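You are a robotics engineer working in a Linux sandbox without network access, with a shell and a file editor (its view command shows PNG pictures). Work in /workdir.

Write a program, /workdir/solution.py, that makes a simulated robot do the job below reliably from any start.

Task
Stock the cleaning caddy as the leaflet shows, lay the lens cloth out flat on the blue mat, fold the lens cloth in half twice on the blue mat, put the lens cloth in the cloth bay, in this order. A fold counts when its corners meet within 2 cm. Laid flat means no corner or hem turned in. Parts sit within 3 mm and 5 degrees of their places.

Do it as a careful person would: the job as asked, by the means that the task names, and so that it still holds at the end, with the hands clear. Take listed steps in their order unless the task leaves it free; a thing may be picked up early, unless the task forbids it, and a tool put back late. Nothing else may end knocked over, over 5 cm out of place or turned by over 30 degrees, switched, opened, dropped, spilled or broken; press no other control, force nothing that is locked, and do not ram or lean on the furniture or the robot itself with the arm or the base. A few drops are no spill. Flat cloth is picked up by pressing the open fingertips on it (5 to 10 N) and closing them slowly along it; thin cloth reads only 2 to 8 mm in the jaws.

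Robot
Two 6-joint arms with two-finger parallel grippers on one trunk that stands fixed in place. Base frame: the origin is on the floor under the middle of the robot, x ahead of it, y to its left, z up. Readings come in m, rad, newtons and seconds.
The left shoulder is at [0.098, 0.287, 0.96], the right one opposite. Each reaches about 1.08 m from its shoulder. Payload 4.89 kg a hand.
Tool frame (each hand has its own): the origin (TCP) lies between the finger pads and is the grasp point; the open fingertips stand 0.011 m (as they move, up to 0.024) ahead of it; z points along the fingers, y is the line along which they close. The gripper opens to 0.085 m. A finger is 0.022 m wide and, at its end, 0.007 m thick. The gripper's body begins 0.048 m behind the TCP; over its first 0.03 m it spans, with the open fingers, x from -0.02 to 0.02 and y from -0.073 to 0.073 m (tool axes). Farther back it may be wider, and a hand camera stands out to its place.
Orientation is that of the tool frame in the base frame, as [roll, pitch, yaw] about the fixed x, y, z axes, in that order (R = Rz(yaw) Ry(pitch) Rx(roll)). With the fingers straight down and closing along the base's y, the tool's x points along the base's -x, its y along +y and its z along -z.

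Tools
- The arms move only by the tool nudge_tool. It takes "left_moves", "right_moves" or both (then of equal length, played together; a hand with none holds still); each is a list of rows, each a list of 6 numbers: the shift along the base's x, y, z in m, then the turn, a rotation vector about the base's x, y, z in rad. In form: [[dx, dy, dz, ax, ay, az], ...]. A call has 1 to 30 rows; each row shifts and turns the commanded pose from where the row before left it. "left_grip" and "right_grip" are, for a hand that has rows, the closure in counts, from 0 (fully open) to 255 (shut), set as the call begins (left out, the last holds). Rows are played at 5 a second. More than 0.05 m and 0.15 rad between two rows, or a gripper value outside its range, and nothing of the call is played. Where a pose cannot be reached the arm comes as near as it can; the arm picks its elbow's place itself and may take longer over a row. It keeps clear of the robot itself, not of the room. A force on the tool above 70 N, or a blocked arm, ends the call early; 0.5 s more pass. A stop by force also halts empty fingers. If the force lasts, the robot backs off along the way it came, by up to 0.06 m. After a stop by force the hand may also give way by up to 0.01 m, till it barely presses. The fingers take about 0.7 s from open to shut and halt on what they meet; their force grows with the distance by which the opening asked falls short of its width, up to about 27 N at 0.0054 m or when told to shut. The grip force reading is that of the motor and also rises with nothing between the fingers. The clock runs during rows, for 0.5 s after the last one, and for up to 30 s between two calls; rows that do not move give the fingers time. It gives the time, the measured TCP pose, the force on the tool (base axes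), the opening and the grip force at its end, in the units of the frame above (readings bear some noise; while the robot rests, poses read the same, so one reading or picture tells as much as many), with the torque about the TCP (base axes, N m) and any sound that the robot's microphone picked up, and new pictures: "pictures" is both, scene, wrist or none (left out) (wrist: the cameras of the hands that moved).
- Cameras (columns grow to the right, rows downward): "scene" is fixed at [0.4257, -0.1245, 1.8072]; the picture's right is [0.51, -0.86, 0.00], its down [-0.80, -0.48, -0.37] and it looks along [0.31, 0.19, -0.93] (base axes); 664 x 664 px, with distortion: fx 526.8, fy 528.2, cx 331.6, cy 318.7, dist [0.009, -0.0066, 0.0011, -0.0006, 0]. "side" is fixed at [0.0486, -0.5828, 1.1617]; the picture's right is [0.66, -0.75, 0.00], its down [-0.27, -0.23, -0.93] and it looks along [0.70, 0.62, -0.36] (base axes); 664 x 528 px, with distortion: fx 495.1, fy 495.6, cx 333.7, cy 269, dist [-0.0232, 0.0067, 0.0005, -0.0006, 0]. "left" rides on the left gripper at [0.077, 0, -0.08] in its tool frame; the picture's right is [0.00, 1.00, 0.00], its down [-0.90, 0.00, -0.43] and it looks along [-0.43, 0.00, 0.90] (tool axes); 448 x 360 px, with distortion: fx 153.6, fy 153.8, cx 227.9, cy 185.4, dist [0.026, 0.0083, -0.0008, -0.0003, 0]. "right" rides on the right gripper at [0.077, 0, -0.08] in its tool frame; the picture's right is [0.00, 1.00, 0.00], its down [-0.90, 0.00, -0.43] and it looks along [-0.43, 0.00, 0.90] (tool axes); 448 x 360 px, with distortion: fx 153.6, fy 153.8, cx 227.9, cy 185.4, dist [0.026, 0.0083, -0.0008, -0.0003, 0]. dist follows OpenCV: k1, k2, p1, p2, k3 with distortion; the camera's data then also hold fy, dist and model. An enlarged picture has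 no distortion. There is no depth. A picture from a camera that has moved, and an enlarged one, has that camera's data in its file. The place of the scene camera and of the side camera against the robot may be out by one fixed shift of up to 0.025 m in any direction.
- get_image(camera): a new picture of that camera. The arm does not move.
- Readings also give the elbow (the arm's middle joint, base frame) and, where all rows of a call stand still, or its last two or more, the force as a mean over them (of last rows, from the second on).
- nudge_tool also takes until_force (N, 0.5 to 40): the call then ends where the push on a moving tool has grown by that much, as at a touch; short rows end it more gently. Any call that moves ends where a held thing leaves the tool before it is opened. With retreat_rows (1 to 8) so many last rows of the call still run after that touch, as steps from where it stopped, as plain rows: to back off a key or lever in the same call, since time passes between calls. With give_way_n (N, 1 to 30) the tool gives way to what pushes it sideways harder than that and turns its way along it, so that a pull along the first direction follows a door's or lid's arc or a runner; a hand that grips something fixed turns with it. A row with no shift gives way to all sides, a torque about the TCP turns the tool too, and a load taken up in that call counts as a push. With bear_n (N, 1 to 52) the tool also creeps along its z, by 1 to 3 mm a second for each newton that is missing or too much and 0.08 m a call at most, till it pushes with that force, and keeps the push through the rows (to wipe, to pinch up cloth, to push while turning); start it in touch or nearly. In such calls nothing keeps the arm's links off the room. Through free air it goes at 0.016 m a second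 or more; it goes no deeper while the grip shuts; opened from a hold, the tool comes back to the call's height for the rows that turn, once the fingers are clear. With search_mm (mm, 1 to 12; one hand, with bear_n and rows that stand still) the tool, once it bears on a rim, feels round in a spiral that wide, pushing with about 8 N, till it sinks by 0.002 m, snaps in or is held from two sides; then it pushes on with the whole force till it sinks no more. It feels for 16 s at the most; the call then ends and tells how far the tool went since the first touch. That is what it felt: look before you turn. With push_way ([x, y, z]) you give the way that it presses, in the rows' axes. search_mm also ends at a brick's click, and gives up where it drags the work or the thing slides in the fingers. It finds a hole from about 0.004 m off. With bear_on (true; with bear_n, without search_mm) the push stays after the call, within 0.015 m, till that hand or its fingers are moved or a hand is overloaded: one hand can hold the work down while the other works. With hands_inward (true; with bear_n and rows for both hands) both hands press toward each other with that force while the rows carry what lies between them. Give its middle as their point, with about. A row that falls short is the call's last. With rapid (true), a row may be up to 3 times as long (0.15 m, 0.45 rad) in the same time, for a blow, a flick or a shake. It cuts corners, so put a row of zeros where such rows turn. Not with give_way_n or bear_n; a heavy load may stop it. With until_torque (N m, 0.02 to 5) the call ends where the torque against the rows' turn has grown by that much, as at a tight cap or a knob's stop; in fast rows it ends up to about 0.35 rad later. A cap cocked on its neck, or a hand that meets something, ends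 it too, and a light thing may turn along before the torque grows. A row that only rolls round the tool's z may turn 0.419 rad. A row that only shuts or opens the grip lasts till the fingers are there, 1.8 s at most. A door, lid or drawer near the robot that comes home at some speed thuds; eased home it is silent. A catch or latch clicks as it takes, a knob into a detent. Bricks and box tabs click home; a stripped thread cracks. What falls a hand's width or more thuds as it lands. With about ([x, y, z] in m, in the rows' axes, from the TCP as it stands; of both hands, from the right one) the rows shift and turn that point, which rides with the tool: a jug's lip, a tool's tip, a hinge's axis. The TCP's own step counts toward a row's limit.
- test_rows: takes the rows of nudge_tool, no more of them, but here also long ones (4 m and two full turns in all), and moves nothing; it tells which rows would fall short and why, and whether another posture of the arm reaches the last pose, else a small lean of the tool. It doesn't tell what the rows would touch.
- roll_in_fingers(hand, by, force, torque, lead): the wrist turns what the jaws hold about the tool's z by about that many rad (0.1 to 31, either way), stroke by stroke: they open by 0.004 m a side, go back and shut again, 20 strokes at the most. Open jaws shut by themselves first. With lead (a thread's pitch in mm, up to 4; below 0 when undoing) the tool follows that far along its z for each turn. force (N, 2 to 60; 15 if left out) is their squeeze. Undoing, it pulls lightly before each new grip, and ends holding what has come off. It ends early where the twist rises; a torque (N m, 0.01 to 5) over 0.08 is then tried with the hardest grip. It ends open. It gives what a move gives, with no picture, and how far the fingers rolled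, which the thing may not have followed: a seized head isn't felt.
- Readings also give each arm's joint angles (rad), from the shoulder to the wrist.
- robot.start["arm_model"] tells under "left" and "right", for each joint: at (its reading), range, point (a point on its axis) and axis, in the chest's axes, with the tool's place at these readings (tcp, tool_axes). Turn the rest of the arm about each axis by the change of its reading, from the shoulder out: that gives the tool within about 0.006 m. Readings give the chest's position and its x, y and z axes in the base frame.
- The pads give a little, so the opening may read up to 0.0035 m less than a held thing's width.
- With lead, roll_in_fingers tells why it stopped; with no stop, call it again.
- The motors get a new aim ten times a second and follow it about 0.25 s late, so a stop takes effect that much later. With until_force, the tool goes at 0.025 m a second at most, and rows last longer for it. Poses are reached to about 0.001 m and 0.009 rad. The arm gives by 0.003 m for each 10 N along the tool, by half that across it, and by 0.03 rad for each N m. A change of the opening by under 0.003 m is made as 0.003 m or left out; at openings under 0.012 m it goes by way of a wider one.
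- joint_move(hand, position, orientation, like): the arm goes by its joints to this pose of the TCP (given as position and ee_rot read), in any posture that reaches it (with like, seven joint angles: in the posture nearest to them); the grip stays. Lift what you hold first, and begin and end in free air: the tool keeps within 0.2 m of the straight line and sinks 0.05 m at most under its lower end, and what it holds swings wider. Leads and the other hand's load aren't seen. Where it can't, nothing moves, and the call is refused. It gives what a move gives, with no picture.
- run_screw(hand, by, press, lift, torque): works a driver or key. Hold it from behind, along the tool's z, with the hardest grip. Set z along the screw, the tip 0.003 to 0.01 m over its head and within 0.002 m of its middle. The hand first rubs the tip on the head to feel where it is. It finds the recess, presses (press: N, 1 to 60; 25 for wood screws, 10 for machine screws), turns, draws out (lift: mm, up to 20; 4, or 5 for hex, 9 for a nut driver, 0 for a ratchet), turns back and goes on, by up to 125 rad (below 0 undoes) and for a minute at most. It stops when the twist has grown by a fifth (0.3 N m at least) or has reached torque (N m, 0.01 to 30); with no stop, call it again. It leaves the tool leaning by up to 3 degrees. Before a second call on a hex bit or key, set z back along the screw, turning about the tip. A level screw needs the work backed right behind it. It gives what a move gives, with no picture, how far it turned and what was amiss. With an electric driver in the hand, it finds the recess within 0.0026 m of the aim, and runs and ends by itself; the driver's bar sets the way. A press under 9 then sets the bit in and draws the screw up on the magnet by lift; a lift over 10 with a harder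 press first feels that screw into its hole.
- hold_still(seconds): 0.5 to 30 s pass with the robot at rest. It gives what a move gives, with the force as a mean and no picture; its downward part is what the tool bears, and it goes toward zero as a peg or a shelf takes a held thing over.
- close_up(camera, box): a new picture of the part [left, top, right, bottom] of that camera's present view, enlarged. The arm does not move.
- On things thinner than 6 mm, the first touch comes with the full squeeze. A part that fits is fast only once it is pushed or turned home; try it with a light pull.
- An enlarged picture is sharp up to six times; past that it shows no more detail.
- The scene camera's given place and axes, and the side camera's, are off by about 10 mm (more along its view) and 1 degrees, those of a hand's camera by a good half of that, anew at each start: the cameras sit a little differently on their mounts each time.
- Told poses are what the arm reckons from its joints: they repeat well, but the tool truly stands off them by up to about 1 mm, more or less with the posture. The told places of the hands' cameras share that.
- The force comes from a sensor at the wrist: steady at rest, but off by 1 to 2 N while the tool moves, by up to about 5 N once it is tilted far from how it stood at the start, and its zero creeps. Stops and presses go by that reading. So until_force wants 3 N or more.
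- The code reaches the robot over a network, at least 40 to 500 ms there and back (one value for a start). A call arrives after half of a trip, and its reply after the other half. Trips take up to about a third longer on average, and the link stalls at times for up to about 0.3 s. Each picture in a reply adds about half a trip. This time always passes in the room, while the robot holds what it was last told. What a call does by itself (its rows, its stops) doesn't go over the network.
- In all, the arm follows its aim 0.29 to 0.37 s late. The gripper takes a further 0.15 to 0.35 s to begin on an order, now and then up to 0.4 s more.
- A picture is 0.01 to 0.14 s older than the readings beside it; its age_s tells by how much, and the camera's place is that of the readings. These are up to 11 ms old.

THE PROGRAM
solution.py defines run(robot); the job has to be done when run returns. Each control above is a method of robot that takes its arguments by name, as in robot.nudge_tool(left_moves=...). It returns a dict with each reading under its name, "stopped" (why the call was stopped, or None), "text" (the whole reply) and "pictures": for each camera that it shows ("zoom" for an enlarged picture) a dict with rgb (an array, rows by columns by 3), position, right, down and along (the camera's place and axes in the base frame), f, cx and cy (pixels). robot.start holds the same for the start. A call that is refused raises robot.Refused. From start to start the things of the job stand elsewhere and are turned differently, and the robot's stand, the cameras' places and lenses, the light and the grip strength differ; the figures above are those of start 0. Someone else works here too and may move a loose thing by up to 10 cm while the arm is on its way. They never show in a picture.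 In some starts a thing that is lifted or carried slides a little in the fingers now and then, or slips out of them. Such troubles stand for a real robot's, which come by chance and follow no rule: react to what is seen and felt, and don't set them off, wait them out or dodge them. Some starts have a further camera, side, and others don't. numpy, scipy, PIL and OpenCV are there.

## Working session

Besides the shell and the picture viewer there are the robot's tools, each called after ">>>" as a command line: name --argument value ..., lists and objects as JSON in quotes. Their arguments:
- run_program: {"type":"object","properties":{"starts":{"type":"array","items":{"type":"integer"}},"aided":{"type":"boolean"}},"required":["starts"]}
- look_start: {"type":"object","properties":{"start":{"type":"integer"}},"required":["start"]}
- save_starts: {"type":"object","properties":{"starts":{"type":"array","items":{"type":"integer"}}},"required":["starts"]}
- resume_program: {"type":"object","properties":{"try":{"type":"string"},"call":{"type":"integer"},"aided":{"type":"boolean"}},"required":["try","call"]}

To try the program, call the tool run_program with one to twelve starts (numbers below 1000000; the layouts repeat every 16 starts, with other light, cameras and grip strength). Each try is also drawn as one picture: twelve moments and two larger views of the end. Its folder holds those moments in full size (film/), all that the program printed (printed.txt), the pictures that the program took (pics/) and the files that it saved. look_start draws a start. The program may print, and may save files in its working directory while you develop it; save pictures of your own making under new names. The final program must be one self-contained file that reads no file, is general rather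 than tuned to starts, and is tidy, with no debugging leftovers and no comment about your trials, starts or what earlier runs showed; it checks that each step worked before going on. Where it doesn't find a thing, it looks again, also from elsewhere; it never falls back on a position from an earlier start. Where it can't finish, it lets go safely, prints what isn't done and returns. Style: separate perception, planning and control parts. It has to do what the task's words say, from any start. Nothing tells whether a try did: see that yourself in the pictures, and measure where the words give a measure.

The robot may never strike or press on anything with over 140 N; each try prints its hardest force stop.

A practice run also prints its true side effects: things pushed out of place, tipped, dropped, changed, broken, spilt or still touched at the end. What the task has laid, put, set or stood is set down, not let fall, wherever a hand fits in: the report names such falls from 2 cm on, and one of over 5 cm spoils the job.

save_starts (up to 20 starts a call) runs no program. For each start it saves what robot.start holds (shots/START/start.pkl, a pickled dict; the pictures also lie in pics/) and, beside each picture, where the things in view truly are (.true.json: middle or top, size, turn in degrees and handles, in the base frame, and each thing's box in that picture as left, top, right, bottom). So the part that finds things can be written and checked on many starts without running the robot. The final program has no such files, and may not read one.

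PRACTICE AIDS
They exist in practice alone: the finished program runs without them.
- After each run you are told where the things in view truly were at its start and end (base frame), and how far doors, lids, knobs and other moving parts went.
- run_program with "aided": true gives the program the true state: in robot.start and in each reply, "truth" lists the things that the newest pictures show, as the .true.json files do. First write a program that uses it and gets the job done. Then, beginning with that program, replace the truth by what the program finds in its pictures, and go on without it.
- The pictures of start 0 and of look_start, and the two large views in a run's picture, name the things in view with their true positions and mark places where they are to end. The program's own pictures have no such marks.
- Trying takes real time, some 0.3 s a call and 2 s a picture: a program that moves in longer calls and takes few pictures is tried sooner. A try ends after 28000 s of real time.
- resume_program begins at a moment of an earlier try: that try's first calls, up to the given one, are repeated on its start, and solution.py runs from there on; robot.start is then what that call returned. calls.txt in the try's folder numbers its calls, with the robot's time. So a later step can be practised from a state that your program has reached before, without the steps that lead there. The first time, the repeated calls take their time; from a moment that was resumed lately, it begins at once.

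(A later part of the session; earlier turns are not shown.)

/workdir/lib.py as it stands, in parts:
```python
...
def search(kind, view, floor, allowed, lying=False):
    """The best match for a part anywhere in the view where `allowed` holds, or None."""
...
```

```bash
cd /workdir && for s in 213 215 216 218 219 220 221 222 223; do echo "=== $s"; cut -c1-150 runs/053_start$s/log.txt | grep -v "^    corner\|    (\|stock_part\|caddy 0\|move_caddy\|tip z\|overhang" | sed 's/chords.*size/size/; s/open {} //' | tr '\n' ';' | sed 's/  */ /g'; echo; done
```

```text
=== 213
[15 16] > stock_caddy;[19 21] > look_for_parts;[139 226] > handle_cloth; clearance -0.016; clearance -0.016; clearance 0.006; clearance -0.016; clearance -0.016; clearance 0.006; clearance -0.016; clearance -0.016; clearance 0.006; clearance -0.016; clearance -0.016; clearance 0.006;[174 300] t1 x spread 0.313 size [0.226 0.248] flat False ;[174 300] > open_by_flap;[182 312] > take_corner; PINCH True [0.0021];[195 344] t2 x spread 0.421 size [0.229 0.282] flat False ;[199 353] > take_corner; PINCH True [0.0021];[205 371] > lay_by_corners;[216 403] t3 r1 spread 0.932 size [0.301 0.315] flat True ;[216 403] > smooth;[231 436] t4 r1 spread 0.942 size [0.304 0.314] flat True ;[231 436] > fold_once; PINCH True [0.0023, 0.0023]; hem off [-0.008 0.004 0. ] width 0.288;[252 479] t5 f1 spread 0.475 size [0.152 0.308] flat False ;[252 479] > flatten;[262 501] > fold_again; PINCH True [0.0028, 0.0023];[273 517] t6 f1 spread 0.472 size [0.163 0.296] flat False ;[281 533] t7 f2 spread 0.241 size [0.145 0.162] flat False ;[281 533] > flatten;[293 555] t8 f2 spread 0.241 size [0.145 0.162] flat False ; clearance -0.016; clearance -0.016; clearance -0.016; clearance -0.016;[313 587] t9 f2 spread 0.242 size [0.146 0.162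] flat False ;[313 587] > lift_folded;[313 587] > gather_corner; PINCH True [0.0055]; left lying 0.00;[328 618] > gather_corner; PINCH True [0.0055];[341 645] > lay_in_bay;[349 662] t10 bay spread 0.211 size [0.137 0.164] flat False room 0.009;[352 664] > tidy_in_bay;[352 664] > flatten;[362 683] > flatten; [372 702] stopped: stopped in row 4 (right hand): the held thing left the tool; the commanded pose is now the measured ;[376 708] t11 bay spread 0.235 size [0.145 0.163] flat False room -0.000;[376 708] > flatten; clearance 0.009;[388 731] t12 bay spread 0.237 size [0.145 0.163] flat False room 0.002;END [732.7, 389];MAT [ 0.8192 -0.0748 -0.0001 0.7416] -0.22049999999999992 rss 261.896;
=== 215
[15 15] > stock_caddy;[19 20] > look_for_parts;[50 84] caddy 1.00 [ 0.798 -0.1266 -0.1086] mat [ 0.8685 -0.1258 -0.0033 0.7421];[157 244] > look_for_parts;[173 287] > handle_cloth; clearance -0.016; clearance -0.016; clearance 0.006; clearance -0.016; clearance -0.016; clearance 0.006;[194 336] t1 x spread 0.313 size [0.225 0.248] flat False ;[194 336] > open_by_flap;[202 348] > take_corner; PINCH True [0.0023];[215 378] t2 x spread 0.419 size [0.226 0.283] flat False ;[219 386] > take_corner; PINCH True [0.0016];[229 415] > lay_by_corners;[240 446] t3 r1 spread 0.924 size [0.3 0.311] flat True ;[240 446] > smooth;[255 472] t4 r1 spread 0.937 size [0.304 0.309] flat True ;[255 472] > fold_once; PINCH True [0.0023, 0.0023]; hem off [-0.006 0.002 0. ] width 0.287;[276 515] t5 f1 spread 0.475 size [0.153 0.312] flat False ;[276 515] > flatten;[286 536] > fold_again; PINCH True [0.0023, 0.0027];[297 552] t6 f1 spread 0.466 size [0.162 0.293] flat False ;[305 568] t7 f2 spread 0.245 size [0.15 0.162] flat False ;[305 568] > flatten;[317 590] t8 f2 spread 0.245 size [0.15 0.161] flat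 False ; clearance -0.016; clearance -0.016; clearance 0.006; clearance -0.016; clearance -0.016; clearance 0.006;[337 621] t9 f2 spread 0.246 size [0.151 0.162] flat False ;[337 621] > lift_folded;[337 621] > gather_corner; PINCH True [0.0066]; left lying 0.00;[352 652] > gather_corner; PINCH True [0.0047];[365 678] > lay_in_bay;[373 697] t10 bay spread 0.198 size [0.146 0.165] flat False room 0.003;[376 699] > tidy_in_bay;[376 699] > flatten;[386 717] > flatten;[400 739] t11 bay spread 0.221 size [0.149 0.166] flat False room 0.002;[400 739] > flatten; clearance 0.008;[412 760] t12 bay spread 0.222 size [0.15 0.166] flat False room 0.001;END [761.5, 413];MAT [ 0.8685 -0.1258 -0.0033 0.7421] -0.22049999999999992 rss 277.028;
=== 216
[15 13] > stock_caddy;[19 17] > look_for_parts;[141 199] > handle_cloth; clearance -0.016; clearance -0.016; clearance 0.006; clearance -0.016; clearance -0.016; clearance 0.006;[162 248] t1 x spread 0.313 size [0.226 0.248] flat False ;[162 248] > open_by_flap;[170 258] > take_corner; PINCH True [0.0029];[191 310] t2 x spread 0.399 size [0.218 0.28 ] flat False ;[195 317] > take_corner; PINCH True [0.0024];[201 334] > lay_by_corners;[212 366] t3 r1 spread 0.899 size [0.29 0.318] flat True ;[212 366] > smooth;[227 390] t4 r1 spread 0.910 size [0.296 0.308] flat True ;[227 390] > smooth;[242 416] t5 r1 spread 0.938 size [0.3 0.315] flat True ;[242 416] > fold_once; PINCH True [0.0024, 0.0019]; hem off [-0.015 -0.001 0. ] width 0.284; hem off [-0.015 0.001 0. ] width 0.285;[268 464] t6 f1 spread 0.466 size [0.156 0.304] flat False ;[268 464] > flatten;[278 484] > fold_again; PINCH True [0.0024, 0.0024];[289 499] t7 f1 spread 0.458 size [0.161 0.293] flat False ;[297 513] t8 f2 spread 0.252 size [0.156 0.16 ] flat False ;[297 513] > flatten;[309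 533] t9 f2 spread 0.250 size [0.155 0.159] flat False ; clearance -0.016; clearance -0.016; clearance -0.016; clearance -0.016;[329 563] t10 f2 spread 0.252 size [0.156 0.16 ] flat False ;[329 563] > lift_folded;[329 563] > gather_corner; PINCH True [0.0036]; left lying 0.00;[344 590] > gather_corner; PINCH True [0.0036];[357 619] > lay_in_bay;[365 637] t11 bay spread 0.231 size [0.146 0.163] flat False room 0.010;[368 638] > tidy_in_bay;[368 638] > flatten;[378 654] > flatten;[392 677] t12 bay spread 0.246 size [0.15 0.164] flat False room 0.010;[392 677] > flatten;[404 696] t13 bay spread 0.247 size [0.151 0.163] flat False room 0.010;END [697.7, 405];MAT [ 0.8191 -0.0748 0.0035 0.7418] -0.21899999999999992 rss 272.844;
=== 218
[15 16] > stock_caddy;[19 21] > look_for_parts;[144 237] > handle_cloth; clearance -0.016; clearance -0.016; clearance 0.006; clearance -0.016; clearance -0.016; clearance 0.006; clearance -0.016; clearance -0.016; clearance 0.006; clearance -0.016; clearance -0.016; clearance 0.006;[179 311] t1 x spread 0.314 size [0.225 0.247] flat False ;[179 311] > open_by_flap;[188 324] > take_corner; PINCH True [0.0024];[201 360] t2 x spread 0.427 size [0.223 0.284] flat False ;[205 369] > take_corner; PINCH True [0.002];[211 387] > lay_by_corners;[222 418] t3 r1 spread 0.937 size [0.303 0.313] flat True ;[222 418] > fold_once; PINCH True [0.0024, 0.0024]; hem off [-0.011 0.001 -0. ] width 0.288;[243 460] t4 f1 spread 0.477 size [0.153 0.306] flat False ;[243 460] > flatten;[253 484] > fold_again; PINCH True [0.0028, 0.0028];[264 500] t5 f1 spread 0.472 size [0.163 0.294] flat False ;[272 515] t6 f2 spread 0.252 size [0.154 0.163] flat False ;[272 515] > flatten;[284 542] t7 f2 spread 0.251 size [0.153 0.163] flat False ; clearance -0.016; clearance -0.016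; clearance -0.016; clearance -0.016;[304 572] t8 f2 spread 0.252 size [0.153 0.163] flat False ;[304 572] > lift_folded;[304 572] > gather_corner; PINCH True [0.0044]; left lying 0.00;[319 604] > gather_corner; PINCH True [0.0084];[332 630] > lay_in_bay;[340 648] t9 bay spread 0.208 size [0.141 0.167] flat False room 0.006;[343 650] > tidy_in_bay;[343 650] > flatten;[353 669] > flatten;[367 694] t10 bay spread 0.226 size [0.146 0.167] flat False room 0.005;[367 694] > flatten;[379 716] t11 bay spread 0.229 size [0.145 0.167] flat False room 0.006;END [717.6, 380];MAT [ 0.8177 -0.0265 -0.0019 0.7409] -0.21999999999999992 rss 276.664;
=== 219
[15 17] > stock_caddy;[19 22] > look_for_parts; [135 229] stopped: stopped in row 3 (left hand): it sank and bears again, or is held from two sides; the commanded pose;[138 232] > handle_cloth; clearance -0.016; clearance -0.016; clearance 0.006; clearance -0.016; clearance -0.016; clearance 0.006; clearance -0.016; clearance -0.016; clearance 0.006; clearance -0.016; clearance -0.016; clearance 0.006;[173 311] t1 x spread 0.311 size [0.224 0.247] flat False ;[173 311] > open_by_flap;[181 324] > take_corner; PINCH True [0.0026];[194 357] t2 x spread 0.414 size [0.222 0.282] flat False ;[198 367] > take_corner; PINCH True [0.0029];[208 397] > lay_by_corners;[219 429] t3 r1 spread 0.922 size [0.3 0.309] flat True ;[219 429] > smooth; [230 455] stopped: stopped in row 3 (left hand): the held thing left the tool; the commanded pose is now the measured o;[234 461] t4 r1 spread 0.923 size [0.301 0.309] flat True ;[234 461] > smooth;[249 494] t5 r1 spread 0.936 size [0.3 0.308] flat True ;[249 494] > fold_once; PINCH True [0.0026, 0.0019]; hem off [-0.009 0.009 0. ] width 0.287;[271 541] t6 f1 spread 0.459 size [0.151 0.304] flat False ;[271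 541] > flatten;[281 564] > fold_again; PINCH True [0.0029, 0.0029];[292 580] t7 f1 spread 0.453 size [0.153 0.3 ] flat False ;[300 598] t8 f2 spread 0.237 size [0.147 0.16 ] flat False ;[300 598] > flatten;[312 622] t9 f2 spread 0.236 size [0.147 0.16 ] flat False ; clearance -0.016; clearance -0.016; clearance -0.016; clearance -0.016;[332 656] t10 f2 spread 0.237 size [0.147 0.16 ] flat False ;[332 656] > lift_folded;[332 656] > gather_corner; PINCH True [0.0045]; left lying 0.00;[347 685] > gather_corner; PINCH True [0.0038];[360 712] > lay_in_bay;[368 729] t11 bay spread 0.209 size [0.141 0.164] flat False room 0.002;[371 732] > tidy_in_bay;[371 732] > flatten;[381 751] > flatten;[395 774] t12 bay spread 0.227 size [0.145 0.168] flat False room -0.001;[395 774] > flatten;[407 796] t13 bay spread 0.228 size [0.145 0.168] flat False room -0.001;END [798.5, 408];MAT [ 0.8687 -0.0749 -0.0042 0.7415] -0.22049999999999992 rss 278.244;
=== 220
[15 13] > stock_caddy;[19 17] > look_for_parts; held True 0.60 [-0.002 0. 0.017];[147 206] > handle_cloth; clearance -0.016; clearance -0.016; clearance 0.006; clearance -0.016; clearance -0.016; clearance 0.006; clearance -0.016; clearance -0.016; clearance 0.006; clearance -0.016; clearance -0.016; clearance 0.006;[182 273] t1 x spread 0.312 size [0.225 0.248] flat False ;[182 273] > open_by_flap;[190 283] > take_corner; PINCH True [0.0022];[207 314] t2 x spread 0.407 size [0.221 0.28 ] flat False ;[211 322] > take_corner; PINCH True [0.0022];[217 339] > lay_by_corners;[228 370] t3 r1 spread 0.936 size [0.295 0.315] flat True ;[228 370] > fold_once; PINCH True [0.0025, 0.0025]; hem off [-0.008 0.004 0. ] width 0.287;[249 408] t4 f1 spread 0.472 size [0.15 0.31] flat False ;[249 408] > flatten;[259 427] > fold_again; PINCH True [0.0029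, 0.0029];[270 442] t5 f1 spread 0.466 size [0.162 0.293] flat False ;[278 457] t6 f2 spread 0.251 size [0.152 0.164] flat False ;[278 457] > flatten;[290 478] t7 f2 spread 0.250 size [0.152 0.163] flat False ; clearance -0.016; clearance -0.016; clearance -0.016; clearance -0.016;[310 502] t8 f2 spread 0.251 size [0.153 0.163] flat False ;[310 502] > lift_folded;[310 502] > gather_corner; PINCH True [0.005]; left lying 0.61;[327 530] > gather_corner; PINCH True [0.005]; left lying 0.00;[342 552] > gather_corner; PINCH True [0.0043];[355 576] > lay_in_bay;[363 593] t9 bay spread 0.197 size [0.14 0.162] flat False room 0.009;[366 595] > tidy_in_bay;[366 595] > flatten; [376 613] stopped: stopped in row 4 (right hand): the held thing left the tool; the commanded pose is now the measured ;[376 613] > flatten;[390 634] t10 bay spread 0.221 size [0.144 0.163] flat False room 0.004;[390 634] > flatten; clearance 0.008;[402 654] t11 bay spread 0.221 size [0.142 0.163] flat False room 0.008;END [655.8, 403];MAT [ 0.8186 0.0247 -0.0056 0.7417] -0.22049999999999992 rss 283.768;
=== 221
[15 15] > stock_caddy;[19 20] > look_for_parts;[142 217] > handle_cloth; clearance -0.016; clearance -0.016; clearance 0.006; clearance -0.016; clearance -0.016; clearance 0.006;[163 266] t1 x spread 0.305 size [0.227 0.243] flat False ;[163 266] > open_by_flap;[171 278] > take_corner; PINCH True [0.0021];[184 305] t2 x spread 0.413 size [0.223 0.281] flat False ;[188 313] > take_corner; PINCH True [0.0016];[194 327] > lay_by_corners;[205 358] t3 r1 spread 0.941 size [0.302 0.313] flat True ;[205 358] > fold_once; PINCH True [0.0023, 0.0021]; hem off [-0.011 0.004 0. ] width 0.287;[226 399] t4 f1 spread 0.473 size [0.154 0.309] flat False ;[226 399] > flatten;[236 420] > fold_again; PINCH True [0.0023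, 0.0023];[247 436] t5 f1 spread 0.457 size [0.157 0.295] flat False ;[255 451] t6 f2 spread 0.236 size [0.152 0.156] flat False ;[255 451] > flatten;[267 472] t7 f2 spread 0.236 size [0.152 0.155] flat False ; clearance -0.016; clearance -0.016; clearance -0.016; clearance -0.016;[287 503] t8 f2 spread 0.237 size [0.152 0.156] flat False ;[287 503] > lift_folded;[287 503] > gather_corner; PINCH True [0.0048]; left lying 0.00;[302 531] > gather_corner; PINCH True [0.0044];[315 558] > lay_in_bay;[323 575] t9 bay spread 0.186 size [0.139 0.158] flat False room 0.013;[326 577] > tidy_in_bay;[326 577] > flatten;[336 594] > flatten;[350 623] t10 bay spread 0.223 size [0.147 0.161] flat False room -0.001;[350 623] > flatten; clearance 0.005;[362 644] t11 bay spread 0.222 size [0.148 0.162] flat False room -0.002;END [646.2, 363];MAT [ 0.8184 -0.0754 -0.0008 0.7425] -0.21899999999999992 rss 266.668;
=== 222
[15 15] > stock_caddy;[19 19] > look_for_parts; held True 0.63 [0.001 0. 0.008]; held True 0.58 [-0. 0. 0.007]; held True 0.62 [-0.002 0. 0.006]; [104 162] stopped: stopped in row 8 (left hand): the held thing left the tool; the commanded pose is now the measured o; held False 0.88 [0. 0. 0.];[104 162] > put_down_here; not put;[109 169] > look_for_parts; held True 0.79 [-0. -0. 0.003];[155 245] > handle_cloth; clearance -0.016; clearance -0.016; clearance 0.006; clearance -0.016; clearance -0.016; clearance 0.006; clearance -0.016; clearance -0.016; clearance 0.006; clearance -0.016; clearance -0.016; clearance 0.006;[190 314] t1 x spread 0.310 size [0.216 0.254] flat False ;[190 314] > open_by_flap;[198 326] > take_corner; PINCH True [0.0024];[219 373] t2 x spread 0.414 size [0.228 0.282] flat False ;[223 381] > take_corner; PINCH True [0.0019];[229 400] > lay_by_corners;[240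 433] t3 r1 spread 0.928 size [0.304 0.309] flat True ;[240 433] > smooth;[255 463] t4 r1 spread 0.931 size [0.302 0.31 ] flat True ;[255 463] > smooth;[270 494] t5 r1 spread 0.949 size [0.306 0.307] flat True ;[270 494] > fold_once; PINCH True [0.0024, 0.0024]; hem off [-0.011 0.007 0. ] width 0.289;[291 536] t6 f1 spread 0.451 size [0.144 0.306] flat False ;[291 536] > flatten;[301 558] > fold_again; PINCH True [0.0027, 0.0027];[312 573] t7 f1 spread 0.454 size [0.154 0.303] flat False ;[320 589] t8 f2 spread 0.254 size [0.159 0.166] flat False ;[320 589] > flatten;[332 610] t9 f2 spread 0.250 size [0.152 0.168] flat False ; clearance -0.016; clearance -0.016; clearance -0.016; clearance -0.016;[352 640] t10 f2 spread 0.251 size [0.153 0.169] flat False ;[352 640] > lift_folded;[352 640] > gather_corner; PINCH True [0.0043]; left lying 0.00;[367 669] > gather_corner; PINCH True [0.0089];[380 695] > lay_in_bay;[388 712] t11 bay spread 0.220 size [0.145 0.165] flat False room 0.003;[391 714] > tidy_in_bay;[391 714] > flatten;[401 732] > flatten;[415 754] t12 bay spread 0.241 size [0.151 0.17 ] flat False room -0.001;[415 754] > flatten;[427 775] t13 bay spread 0.241 size [0.151 0.17 ] flat False room -0.001;END [777.2, 428];MAT [ 0.8176 -0.0754 0.0029 0.7413] -0.22049999999999992 rss 267.48;
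=== 223
[15 15] > stock_caddy;[19 20] > look_for_parts;[149 233] > handle_cloth; clearance -0.016; clearance -0.016; clearance 0.006; clearance -0.016; clearance -0.016; clearance 0.006;[170 285] t1 x spread 0.312 size [0.225 0.247] flat False ;[170 285] > open_by_flap;[178 296] > take_corner; PINCH True [0.0024];[199 346] t2 x spread 0.378 size [0.207 0.275] flat False ;[203 355] > take_corner; PINCH True [0.0016];[209 374] > lay_by_corners;[220 406] t3 r1 spread 0.935 size [0.304 0.311] flat True ;[220 406] > smooth;[235 436] t4 r1 spread 0.936 size [0.306 0.31 ] flat True ;[235 436] > fold_once; PINCH True [0.0024, 0.0024]; hem off [-0.005 0.004 0. ] width 0.287;[256 479] t5 f1 spread 0.479 size [0.152 0.31 ] flat False ;[256 479] > flatten;[266 500] > fold_again; PINCH True [0.0024, 0.0024];[277 515] t6 f1 spread 0.465 size [0.163 0.292] flat False ;[285 531] t7 f2 spread 0.249 size [0.151 0.163] flat False ;[285 531] > flatten;[297 552] t8 f2 spread 0.248 size [0.151 0.162] flat False ; clearance -0.016; clearance -0.016; clearance 0.006; clearance -0.016; clearance -0.016; clearance 0.006;[317 584] t9 f2 spread 0.249 size [0.151 0.163] flat False ;[317 584] > lift_folded;[317 584] > gather_corner; PINCH True [0.0044]; left lying 0.00;[332 615] > gather_corner; PINCH True [0.0092];[345 640] > lay_in_bay;[353 657] t10 bay spread 0.223 size [0.15 0.166] flat False room 0.004;[356 658] > tidy_in_bay;[356 658] > flatten;[366 678] > flatten; [376 694] stopped: stopped in row 4 (right hand): the held thing left the tool; the commanded pose is now the measured ;[380 700] t11 bay spread 0.235 size [0.15 0.165] flat False room 0.006;[380 700] > flatten;[392 721] t12 bay spread 0.237 size [0.151 0.166] flat False room 0.006;END [723.0, 393];MAT [ 0.868 -0.1253 -0.0011 0.7415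] -0.22099999999999992 rss 274.668;
```

```bash
cd /workdir && python3 - <<'E'
import cv2,glob,numpy as np,re
rows=[]
for s in (213,215,220,221,222,216):
    fs=sorted(glob.glob(f'runs/053_start{s}/t*.png'),key=lambda f:int(re.search(r'/t(\d+)',f).group(1)))
    fs=fs[-4:]
    ims=[cv2.resize(cv2.imread(f),(330,330),interpolation=cv2.INTER_AREA) for f in fs]
    cv2.putText(ims[0],str(s),(5,25),0,0.8,(255,255,255),2)
    rows.append(np.vstack(ims))
cv2.imwrite('v/b.png',np.hstack(rows))
rows=[]
for s,n in ((212,range(1,25)),(217,range(1,17))):
    ims=[]
    for k in n:
        im=cv2.resize(cv2.imread(glob.glob(f'runs/053_start{s}/t{k}[a-z]*.png')[0]),(240,240),interpolation=cv2.INTER_AREA); cv2.putText(im,f'{s} t{k}',(3,15),0,0.5,(255,255,255),1); ims.append(im)
    rows+=[np.hstack(ims[i:i+8]) for i in range(0,len(ims),8)]
cv2.imwrite('v/c.png',np.vstack(rows))
E
grep -A14 "open_by_flap" runs/053_start217/log.txt | cut -c1-150; sed -n 197,232p runs/053_start217/calls.txt | tr '\n' ';'; grep -A22 "open_by_flap" runs/053_start212/log.txt | cut -c1-150
```

```text
[189 360]  > open_by_flap
    corner [0.9563 0.1612 0.7627] in 106 ang 108 notch 0.12 side 1 [-0.0519 -0.017 ]
    corner [0.9693 0.1821 0.7405] in -157 ang 97 notch 1.58 side 1 [-0.0651 -0.037 ]
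    corner [0.9213 0.3964 0.7554] in -125 ang 96 notch 1.10 side -1 [-0.1335 -0.0468]
    corner [0.85   0.3895 0.7591] in -19 ang 72 notch 0.29 side 1 [0.0019 0.0132]
    (4)
    corner [0.9208 0.3963 0.7557] in -128 ang 110 notch 1.32 side -1 [-0.0787 -0.0562]
    (1)
[197 375]   > take_corner
   PINCH True [0.0024]
[230 471] t2 x spread 0.258 open {} chords [0.173 0.21  0.163 0.081] size [0.183 0.228] flat False 
[233 474] t3 x spread 0.257 open {} chords [0.173 0.21  0.163 0.081] size [0.183 0.228] flat False 
[234 477]  > trail_out
[244 503] t4 x spread 0.242 open {} chords [0.118 0.217 0.081 0.229] size [0.123 0.274] flat False 
[244 503]  > open_by_diagonal
197 375.6 s close_up;198 377.3 s nudge_tool;199 379.0 s nudge_tool;200 380.6 s nudge_tool;201 386.7 s nudge_tool;202 388.8 s nudge_tool;203 390.7 s nudge_tool;204 392.1 s nudge_tool;205 398.3 s nudge_tool;206 404.3 s nudge_tool;207 406.1 s nudge_tool;208 407.6 s nudge_tool;209 409.6 s nudge_tool;210 411.4 s nudge_tool;211 413.3 s nudge_tool;212 414.7 s nudge_tool;213 417.2 s nudge_tool;214 419.2 s nudge_tool;215 421.1 s nudge_tool;216 422.5 s nudge_tool;217 428.6 s nudge_tool;218 434.7 s nudge_tool;219 436.5 s nudge_tool;220 438.0 s nudge_tool;221 444.0 s nudge_tool;222 450.1 s nudge_tool;223 451.9 s nudge_tool;224 453.4 s nudge_tool;225 459.5 s nudge_tool;226 465.6 s nudge_tool;227 467.6 s nudge_tool;228 471.2 s nudge_tool;229 471.7 s get_image;230 472.5 s close_up;231 474.1 s nudge_tool;232 474.6 s get_image;[164 277]  > open_by_flap
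    corner [0.8701 0.1155 0.7582] in 99 ang 117 notch 0.01 side 1 [-0.0327 -0.0056]
    corner [0.886  0.1316 0.7365] in -169 ang 102 notch 1.45 side 1 [-0.0669 -0.0199]
    corner [0.8929 0.3516 0.7534] in -141 ang 102 notch 1.07 side -1 [-0.1398 -0.0126]
    corner [0.8233 0.3602 0.7614] in -33 ang 74 notch 0.23 side 1 [0.0035 0.009 ]
    (4)
    corner [0.892  0.3516 0.7542] in -140 ang 101 notch 1.15 side -1 [-0.081  -0.0512]
    (1)
[172 290]   > take_corner
   PINCH True [0.0024]
[185 318] t2 x spread 0.404 open {} chords [0.27  0.195 0.108 0.219] size [0.217 0.28 ] flat False 
    corner [0.7787 0.1267 0.7585] in 15 ang 93 notch 0.96 side -1 [ 0.0556 -0.0336]
    corner [0.8011 0.1131 0.7535] in 100 ang 106 notch 0.19 side 1 [-0.0165 -0.0069]
    (2)
[189 327]   > take_corner
   PINCH True [0.0016]
[207 369]   > lay_by_corners
   follow failed [0.0024, 0.0]
[209 381]  > trail_out
[218 402] t3 x spread 0.393 open {} chords [0.187 0.052 0.363 0.301] size [0.166 0.396] flat False 
[218 402]  > open_by_diagonal
   PINCH True [0.0027]
[224 415]   > trail_out
```

View /workdir/v/b.png

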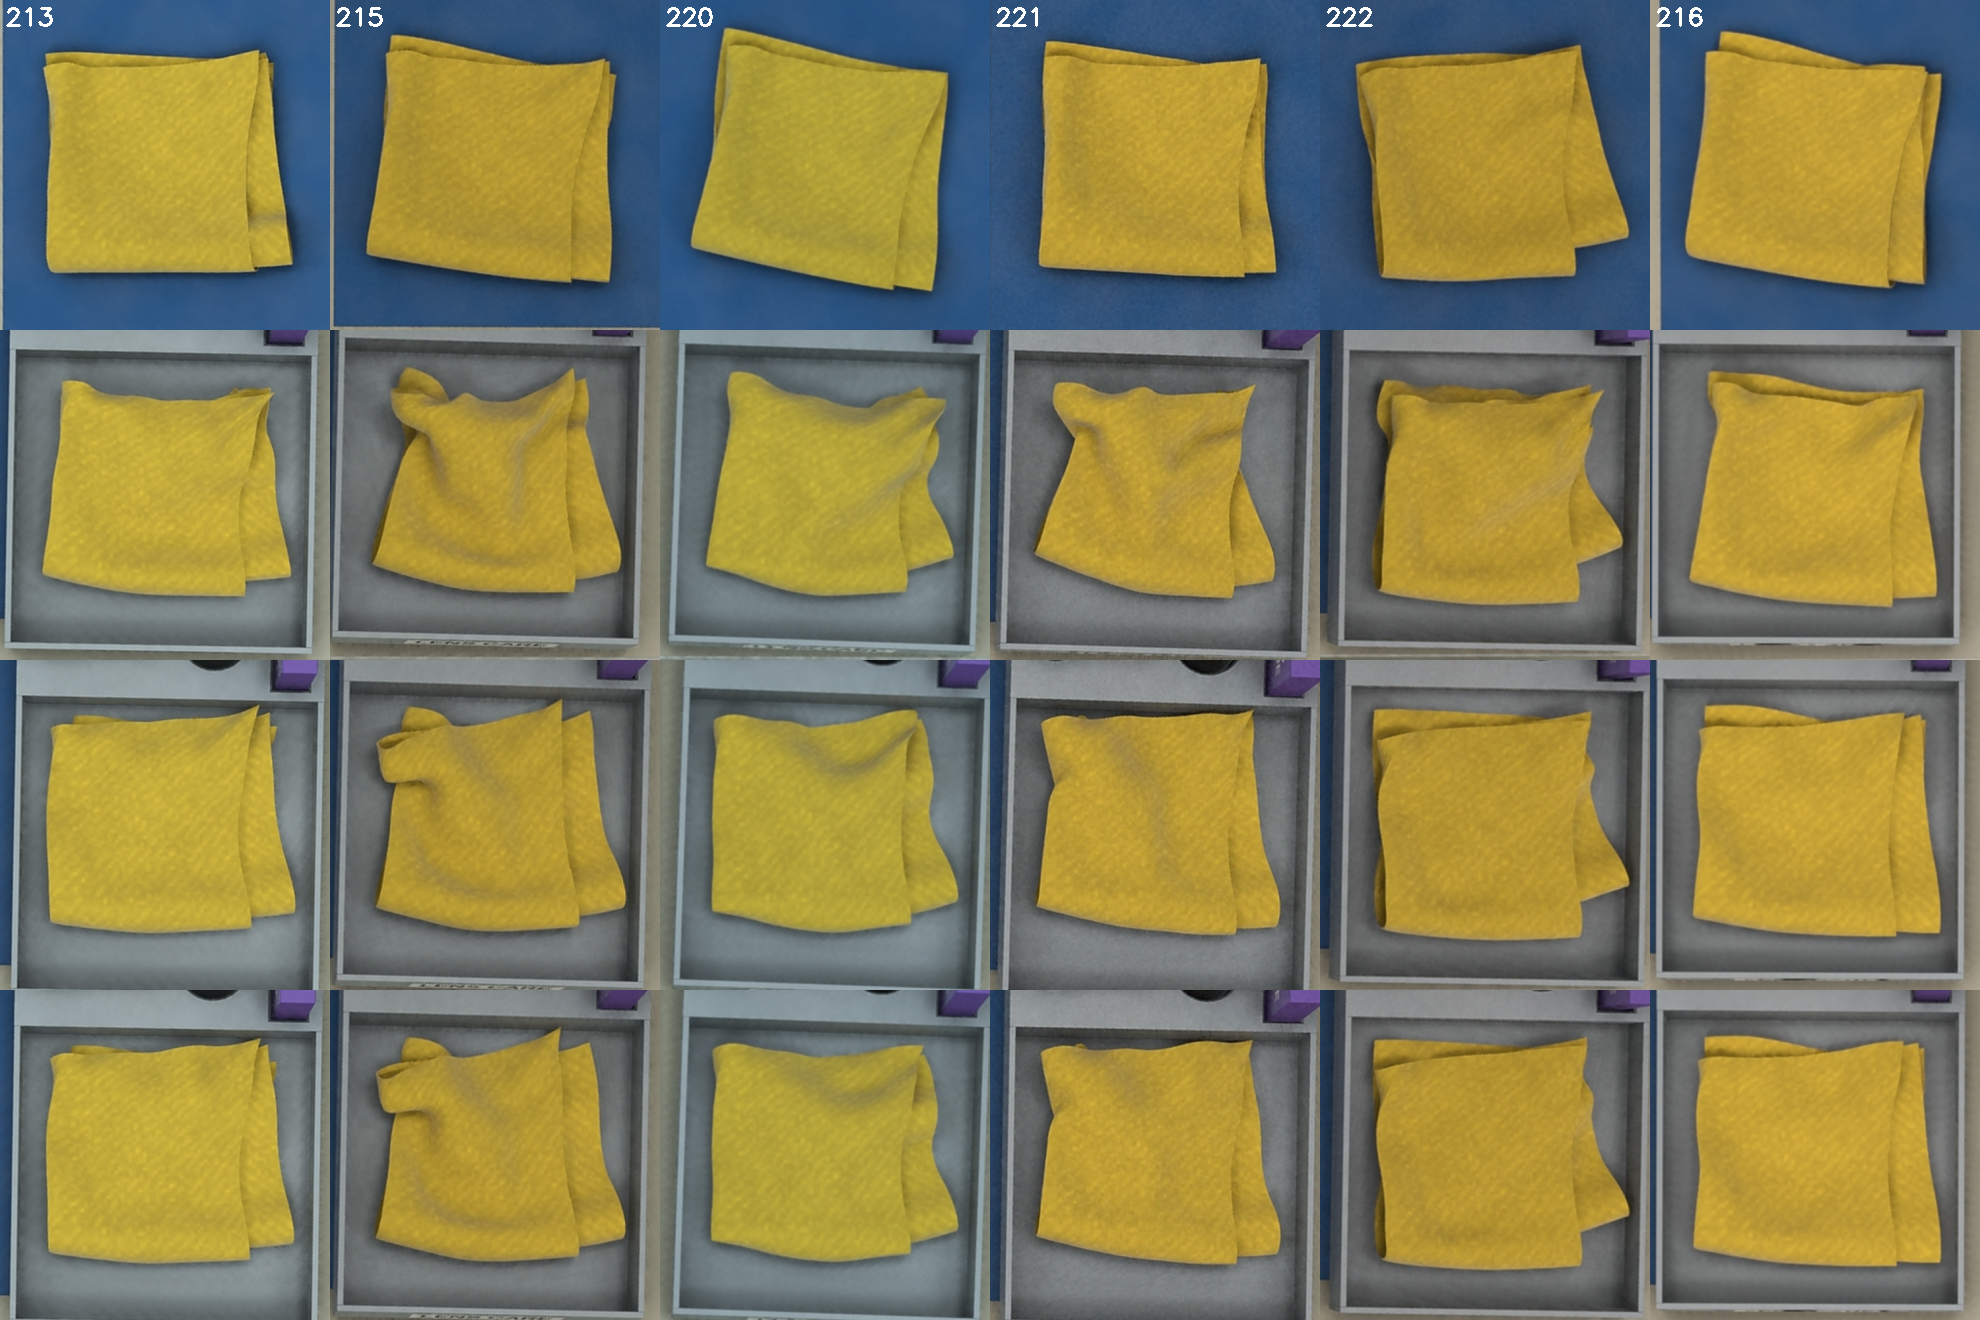

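View /workdir/v/c.png

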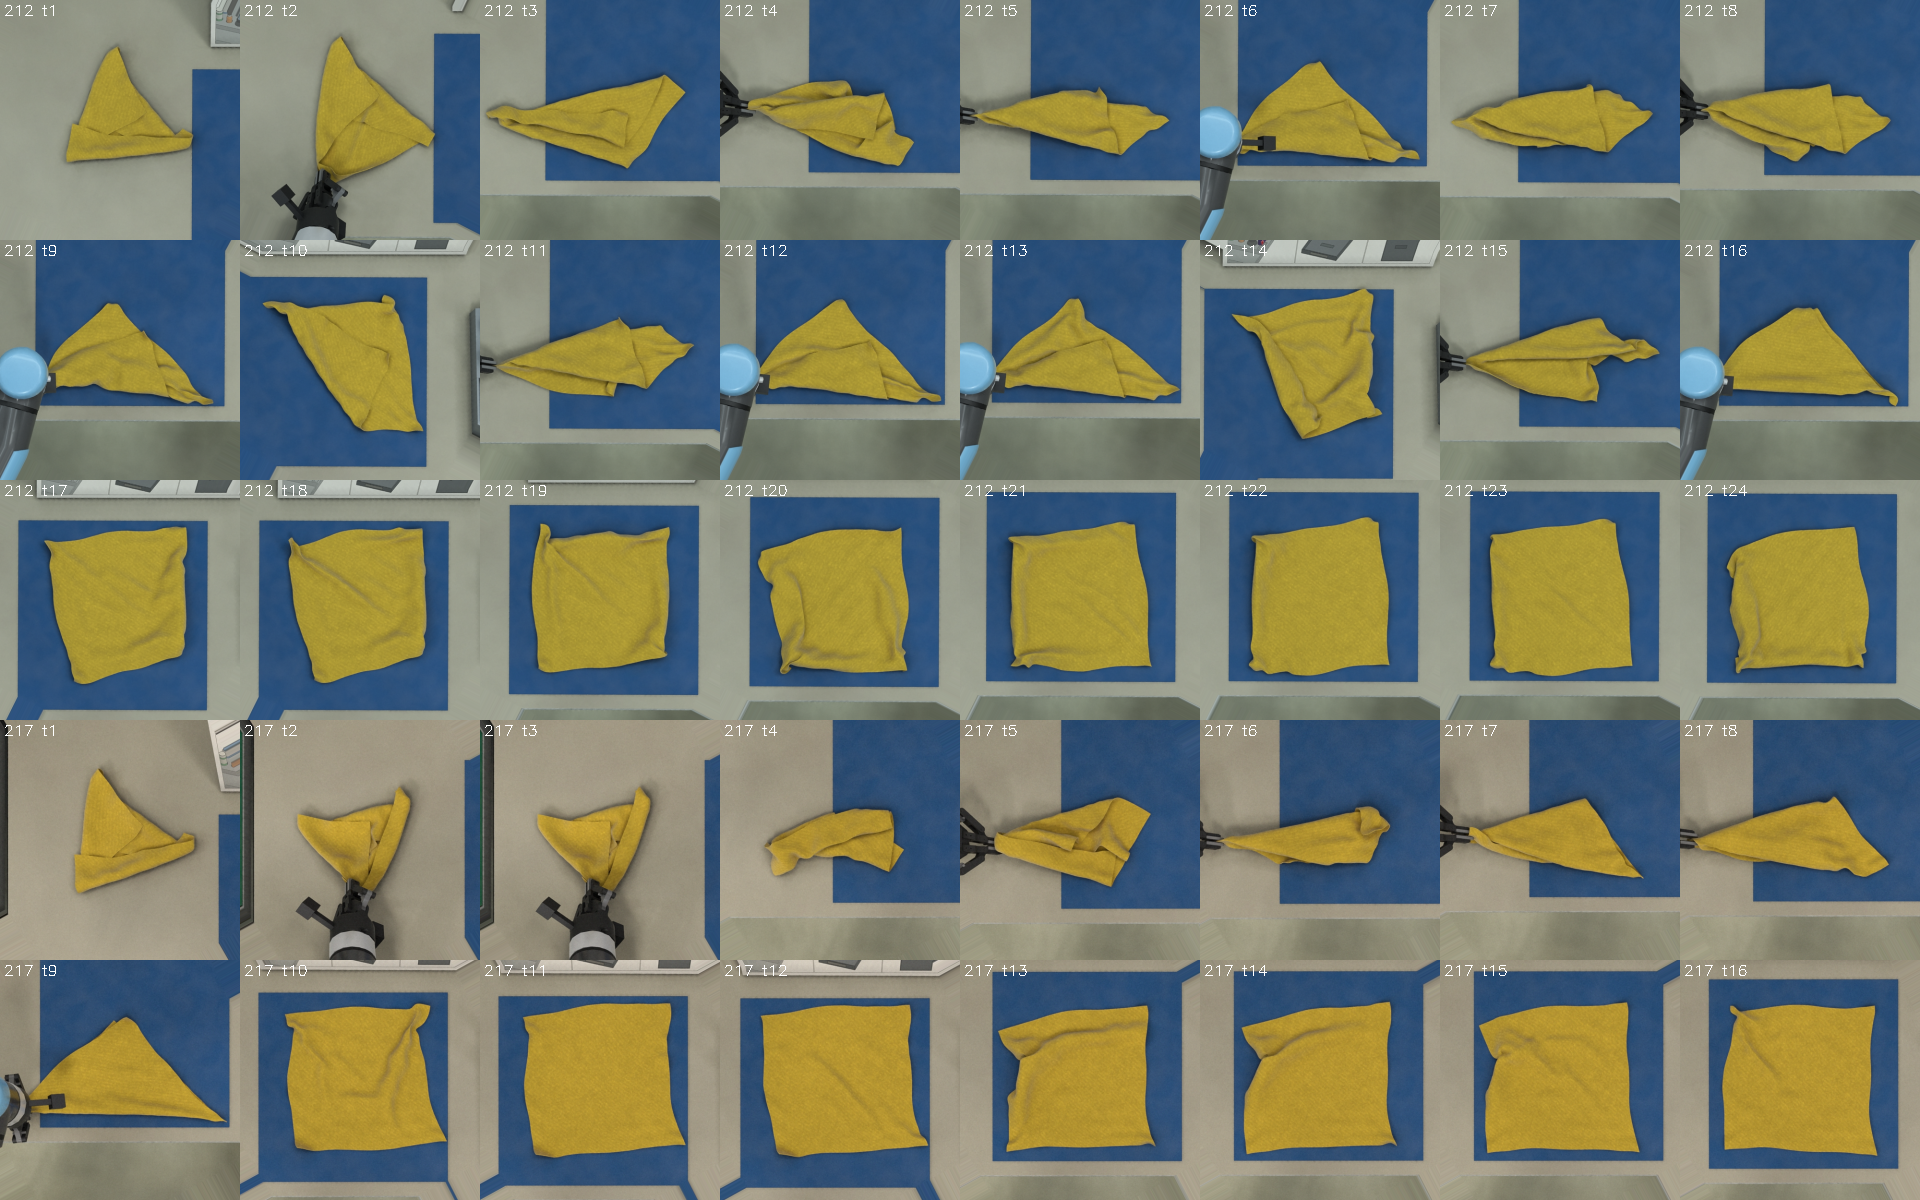

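```bash
cd /workdir && ls -d runs/04[2-9]_* runs/05[0-2]_* | tr '\n' ' '; for d in runs/04[4-9]_* runs/05[0-2]_*; do if grep -q "GAP \(bay\|re\)" $d/log.txt 2>/dev/null; then echo "== $d"; grep "GAP \(f2\|bay\|re\)\|PINCH.*0.00[3-9]\|left lying" $d/log.txt | tail -9 | cut -c1-140; fi; done 2>/dev/null | head -220
```

```text
runs/042_start1 runs/043_start1 runs/044_start1 runs/045_start1 runs/046_start1 runs/047_start1 runs/048_start32 runs/048_start35 runs/048_start36 runs/048_start37 runs/048_start38 runs/048_start39 runs/048_start41 runs/048_start42 runs/048_start43 runs/048_start44 runs/048_start45 runs/048_start65 runs/049_start48 runs/049_start50 runs/049_start51 runs/049_start53 runs/049_start54 runs/049_start55 runs/049_start56 runs/049_start57 runs/049_start58 runs/049_start59 runs/049_start60 runs/049_start61 runs/050_start64 runs/050_start66 runs/050_start67 runs/050_start68 runs/050_start69 runs/050_start70 runs/050_start71 runs/050_start72 runs/050_start73 runs/050_start74 runs/050_start75 runs/050_start76 runs/051_start77 runs/051_start79 runs/051_start80 runs/051_start81 runs/051_start82 runs/051_start83 runs/051_start84 runs/051_start85 runs/051_start86 runs/051_start87 runs/051_start88 runs/051_start89 runs/052_start192 runs/052_start193 runs/052_start194 runs/052_start195 runs/052_start196 runs/052_start197 runs/052_start198 runs/052_start199 runs/052_start200 runs/052_start201 == runs/051_start80
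GAP f2   rel B: C (  1  -2   5) D ( -2 -16  10) A (  1 -13  10) zB 1 max xy 16 xyz 19
PINCH [0.0048] Ar[ 6 -3 37] Br[ 8 -9  1] Cr[ 7 -8 13] Dr[ 15 -13  17]
PINCH [0.0036]
PINCH [0.0031, 0.0043] Ar[ -6 -10  36] Br[ 8 -7 -2] Cr[  3 -11  12] Dr[  8 -17  19]
PINCH [0.0031, 0.0043] Ar[  2 -10  36] Br[ 7 -5 -5] Cr[  6 -11  12] Dr[ 13 -17  17]
GAP rel  rel B: C (  5  -8  12) D (  8 -14  15) A ( 12  -7  35) zB 4 max xy 16 xyz 38
GAP f2   rel B: C (  5  -8  12) D (  8 -14  15) A ( 12  -7  35) zB 4 max xy 16 xyz 38
GAP f2   rel B: C (  5  -8  12) D (  8 -14  15) A ( 12  -7  35) zB 4 max xy 16 xyz 38
GAP f2   rel B: C ( -3 -11   4) D (  0 -20   6) A ( 12  -9  19) zB 4 max xy 20 xyz 24
== runs/051_start84
GAP f2   rel B: C (  7  -6   0) D ( 10   2  14) A (  7   3  20) zB 1 max xy 10 xyz 22
PINCH [0.0037] Ar[ 6 -8 26] Br[  7 -10   3] Cr[  9 -16   7] Dr[ 5 -8 17]
PINCH [0.0031]
PINCH [0.0028, 0.0037] Ar[ -3 -10  26] Br[  6 -10   5] Cr[  7 -16   7] Dr[  0 -10  17]
PINCH [0.0028, 0.0037] Ar[  5 -11  25] Br[ 8 -9  3] Cr[ 12 -15   5] Dr[  6 -10  16]
GAP rel  rel B: C (  9  12   0) D (-10  -3  12) A ( -9  -5  34) zB 7 max xy 25 xyz 42
GAP f2   rel B: C (  9  12  -1) D ( -9  -3  12) A ( -8  -5  34) zB 7 max xy 24 xyz 42
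GAP f2   rel B: C (  9  12  -1) D ( -9  -3  12) A ( -8  -5  34) zB 7 max xy 24 xyz 42
GAP f2   rel B: C ( 11  11   3) D (  3   2   7) A ( -4  -5  16) zB 5 max xy 22 xyz 25
== runs/052_start192
GAP f2   rel B: C (  2  -4  -2) D (  7   7   8) A (  7 -20   8) zB 3 max xy 27 xyz 27
GAP f2   rel B: C (  2  -4  -2) D (  9   7   7) A (  7 -21   3) zB 3 max xy 28 xyz 28
GAP f2   rel B: C (  2  -4  -2) D (  9   7   7) A (  7 -21   3) zB 3 max xy 28 xyz 28
   PINCH True [0.0041] Ar[ 11 -16  13] Br[ 3 -2  1] Cr[ 6 -1 -9] Dr[-2  4 24]
   PINCH True [0.0041]
GAP bay  rel B: C (-74  80   7) D ( -1 -11  23) A ( 11 -19   2) zB 3 max xy 130 xyz 131
GAP bay  rel B: C (-75  81   6) D (  9   2  12) A (  7 -26   0) zB 3 max xy 135 xyz 135
GAP bay  rel B: C (-76  81   6) D ( 14   5  12) A (  9 -26   0) zB 3 max xy 137 xyz 137
== runs/052_start193
GAP f2   rel B: C (  0  -9   0) D ( -2   0   8) A ( -4   1  15) zB 1 max xy 11 xyz 18
GAP f2   rel B: C (  0  -9   0) D ( -2   0   7) A ( -4   1  12) zB 1 max xy 11 xyz 16
GAP f2   rel B: C (  0  -9   0) D ( -2   0   7) A ( -4   1  12) zB 1 max xy 11 xyz 16
   PINCH True [0.0039] Ar[ 2  1 34] Br[ 7 -7  0] Cr[ 11 -14  13] Dr[ 3 -1 27]
   PINCH True [0.0084]
GAP bay  rel B: C (  0 -13  -1) D (  0  -7  19) A ( -1  -6  29) zB 4 max xy 13 xyz 31
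GAP bay  rel B: C (  1 -13  -1) D ( -1  -6  11) A ( -7  -7  16) zB 4 max xy 13 xyz 20
GAP bay  rel B: C (  0 -14  -1) D ( -1  -7   7) A (-10  -9  12) zB 4 max xy 14 xyz 18
== runs/052_start194
GAP f2   rel B: C (  4  -5   8) D (  6   0   9) A (  9  -2  13) zB 1 max xy 9 xyz 16
GAP f2   rel B: C (  4  -5   7) D (  6  -1   6) A ( 11  -1   7) zB 1 max xy 11 xyz 13
GAP f2   rel B: C (  4  -5   7) D (  6  -1   6) A ( 11  -1   7) zB 1 max xy 11 xyz 13
   PINCH True [0.0053] Ar[ 13 -16  28] Br[  8 -10   7] Cr[ 11 -19   9] Dr[ 12 -15  16]
   PINCH True [0.0085]
GAP bay  rel B: C (  7  -5   6) D (  7  -2  10) A (  8  -7  22) zB 4 max xy 11 xyz 24
GAP bay  rel B: C ( 16   1   1) D ( 15   1   3) A ( 22   5  11) zB 4 max xy 23 xyz 25
GAP bay  rel B: C ( 15   0   0) D ( 14   0   2) A ( 16  -2   5) zB 4 max xy 16 xyz 17
== runs/052_start195
GAP f2   rel B: C (  1  -6   5) D (  2  -2  12) A (  5  -4  16) zB 1 max xy 6 xyz 17
GAP f2   rel B: C (  1  -7   4) D (  2  -2   9) A (  5  -4  12) zB 1 max xy 7 xyz 14
GAP f2   rel B: C (  1  -7   4) D (  2  -2   9) A (  5  -4  12) zB 1 max xy 7 xyz 14
   PINCH True [0.006] Ar[ 11 -13  22] Br[  6 -10  -1] Cr[  9 -18  12] Dr[ 11 -11  16]
   PINCH True [0.0039]
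GAP bay  rel B: C ( -2 -19  12) D ( -1 -16  12) A ( -6 -25  31) zB 4 max xy 26 xyz 40
GAP bay  rel B: C ( -2 -15   5) D (  1  -8   5) A ( -3 -15  13) zB 4 max xy 15 xyz 20
GAP bay  rel B: C ( -2 -16   4) D (  2  -8   4) A ( -3 -15  12) zB 4 max xy 16 xyz 19
== runs/052_start197
GAP f2   rel B: C (  2  -8   0) D (  1  -5  10) A (  1  -3  14) zB 3 max xy 8 xyz 15
GAP f2   rel B: C (  2  -8   0) D (  1  -5   8) A (  1  -2  12) zB 1 max xy 8 xyz 13
GAP bay  rel B: C (  2  -8   0) D (  1  -5   8) A (  1  -2  12) zB 1 max xy 8 xyz 13
GAP f2   rel B: C ( 57 -14  -8) D ( 13 -45  -7) A ( -6 -70  -4) zB 7 max xy 84 xyz 84
== runs/052_start201
   PINCH True [0.0035, 0.0027] Cr[-25  -8  16] Dr[-11 -20   8]
GAP f2   rel B: C ( 29  -2   9) D ( 11  -6  12) A ( 22  -7  -2) zB 3 max xy 29 xyz 30
GAP f2   rel B: C ( 28  -6   4) D (  9  -9   6) A ( 23  -6  -3) zB 4 max xy 29 xyz 29
GAP f2   rel B: C ( 28  -6   4) D (  9  -9   6) A ( 23  -6  -3) zB 4 max xy 29 xyz 29
   PINCH True [0.004] Ar[ 11 -10   8] Br[-11   8   3] Cr[ 12 -11  16] Dr[ 3 -5 25]
   PINCH True [0.0065]
GAP bay  rel B: C ( 25 -22  10) D ( 12 -18  13) A ( 23 -11  -1) zB 11 max xy 33 xyz 35
GAP bay  rel B: C ( 26 -19   6) D (  8 -21   8) A ( 22  -7   0) zB 4 max xy 32 xyz 33
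GAP bay  rel B: C ( 24 -24   4) D (  5 -24   1) A ( 23  -8   0) zB 4 max xy 34 xyz 34
```

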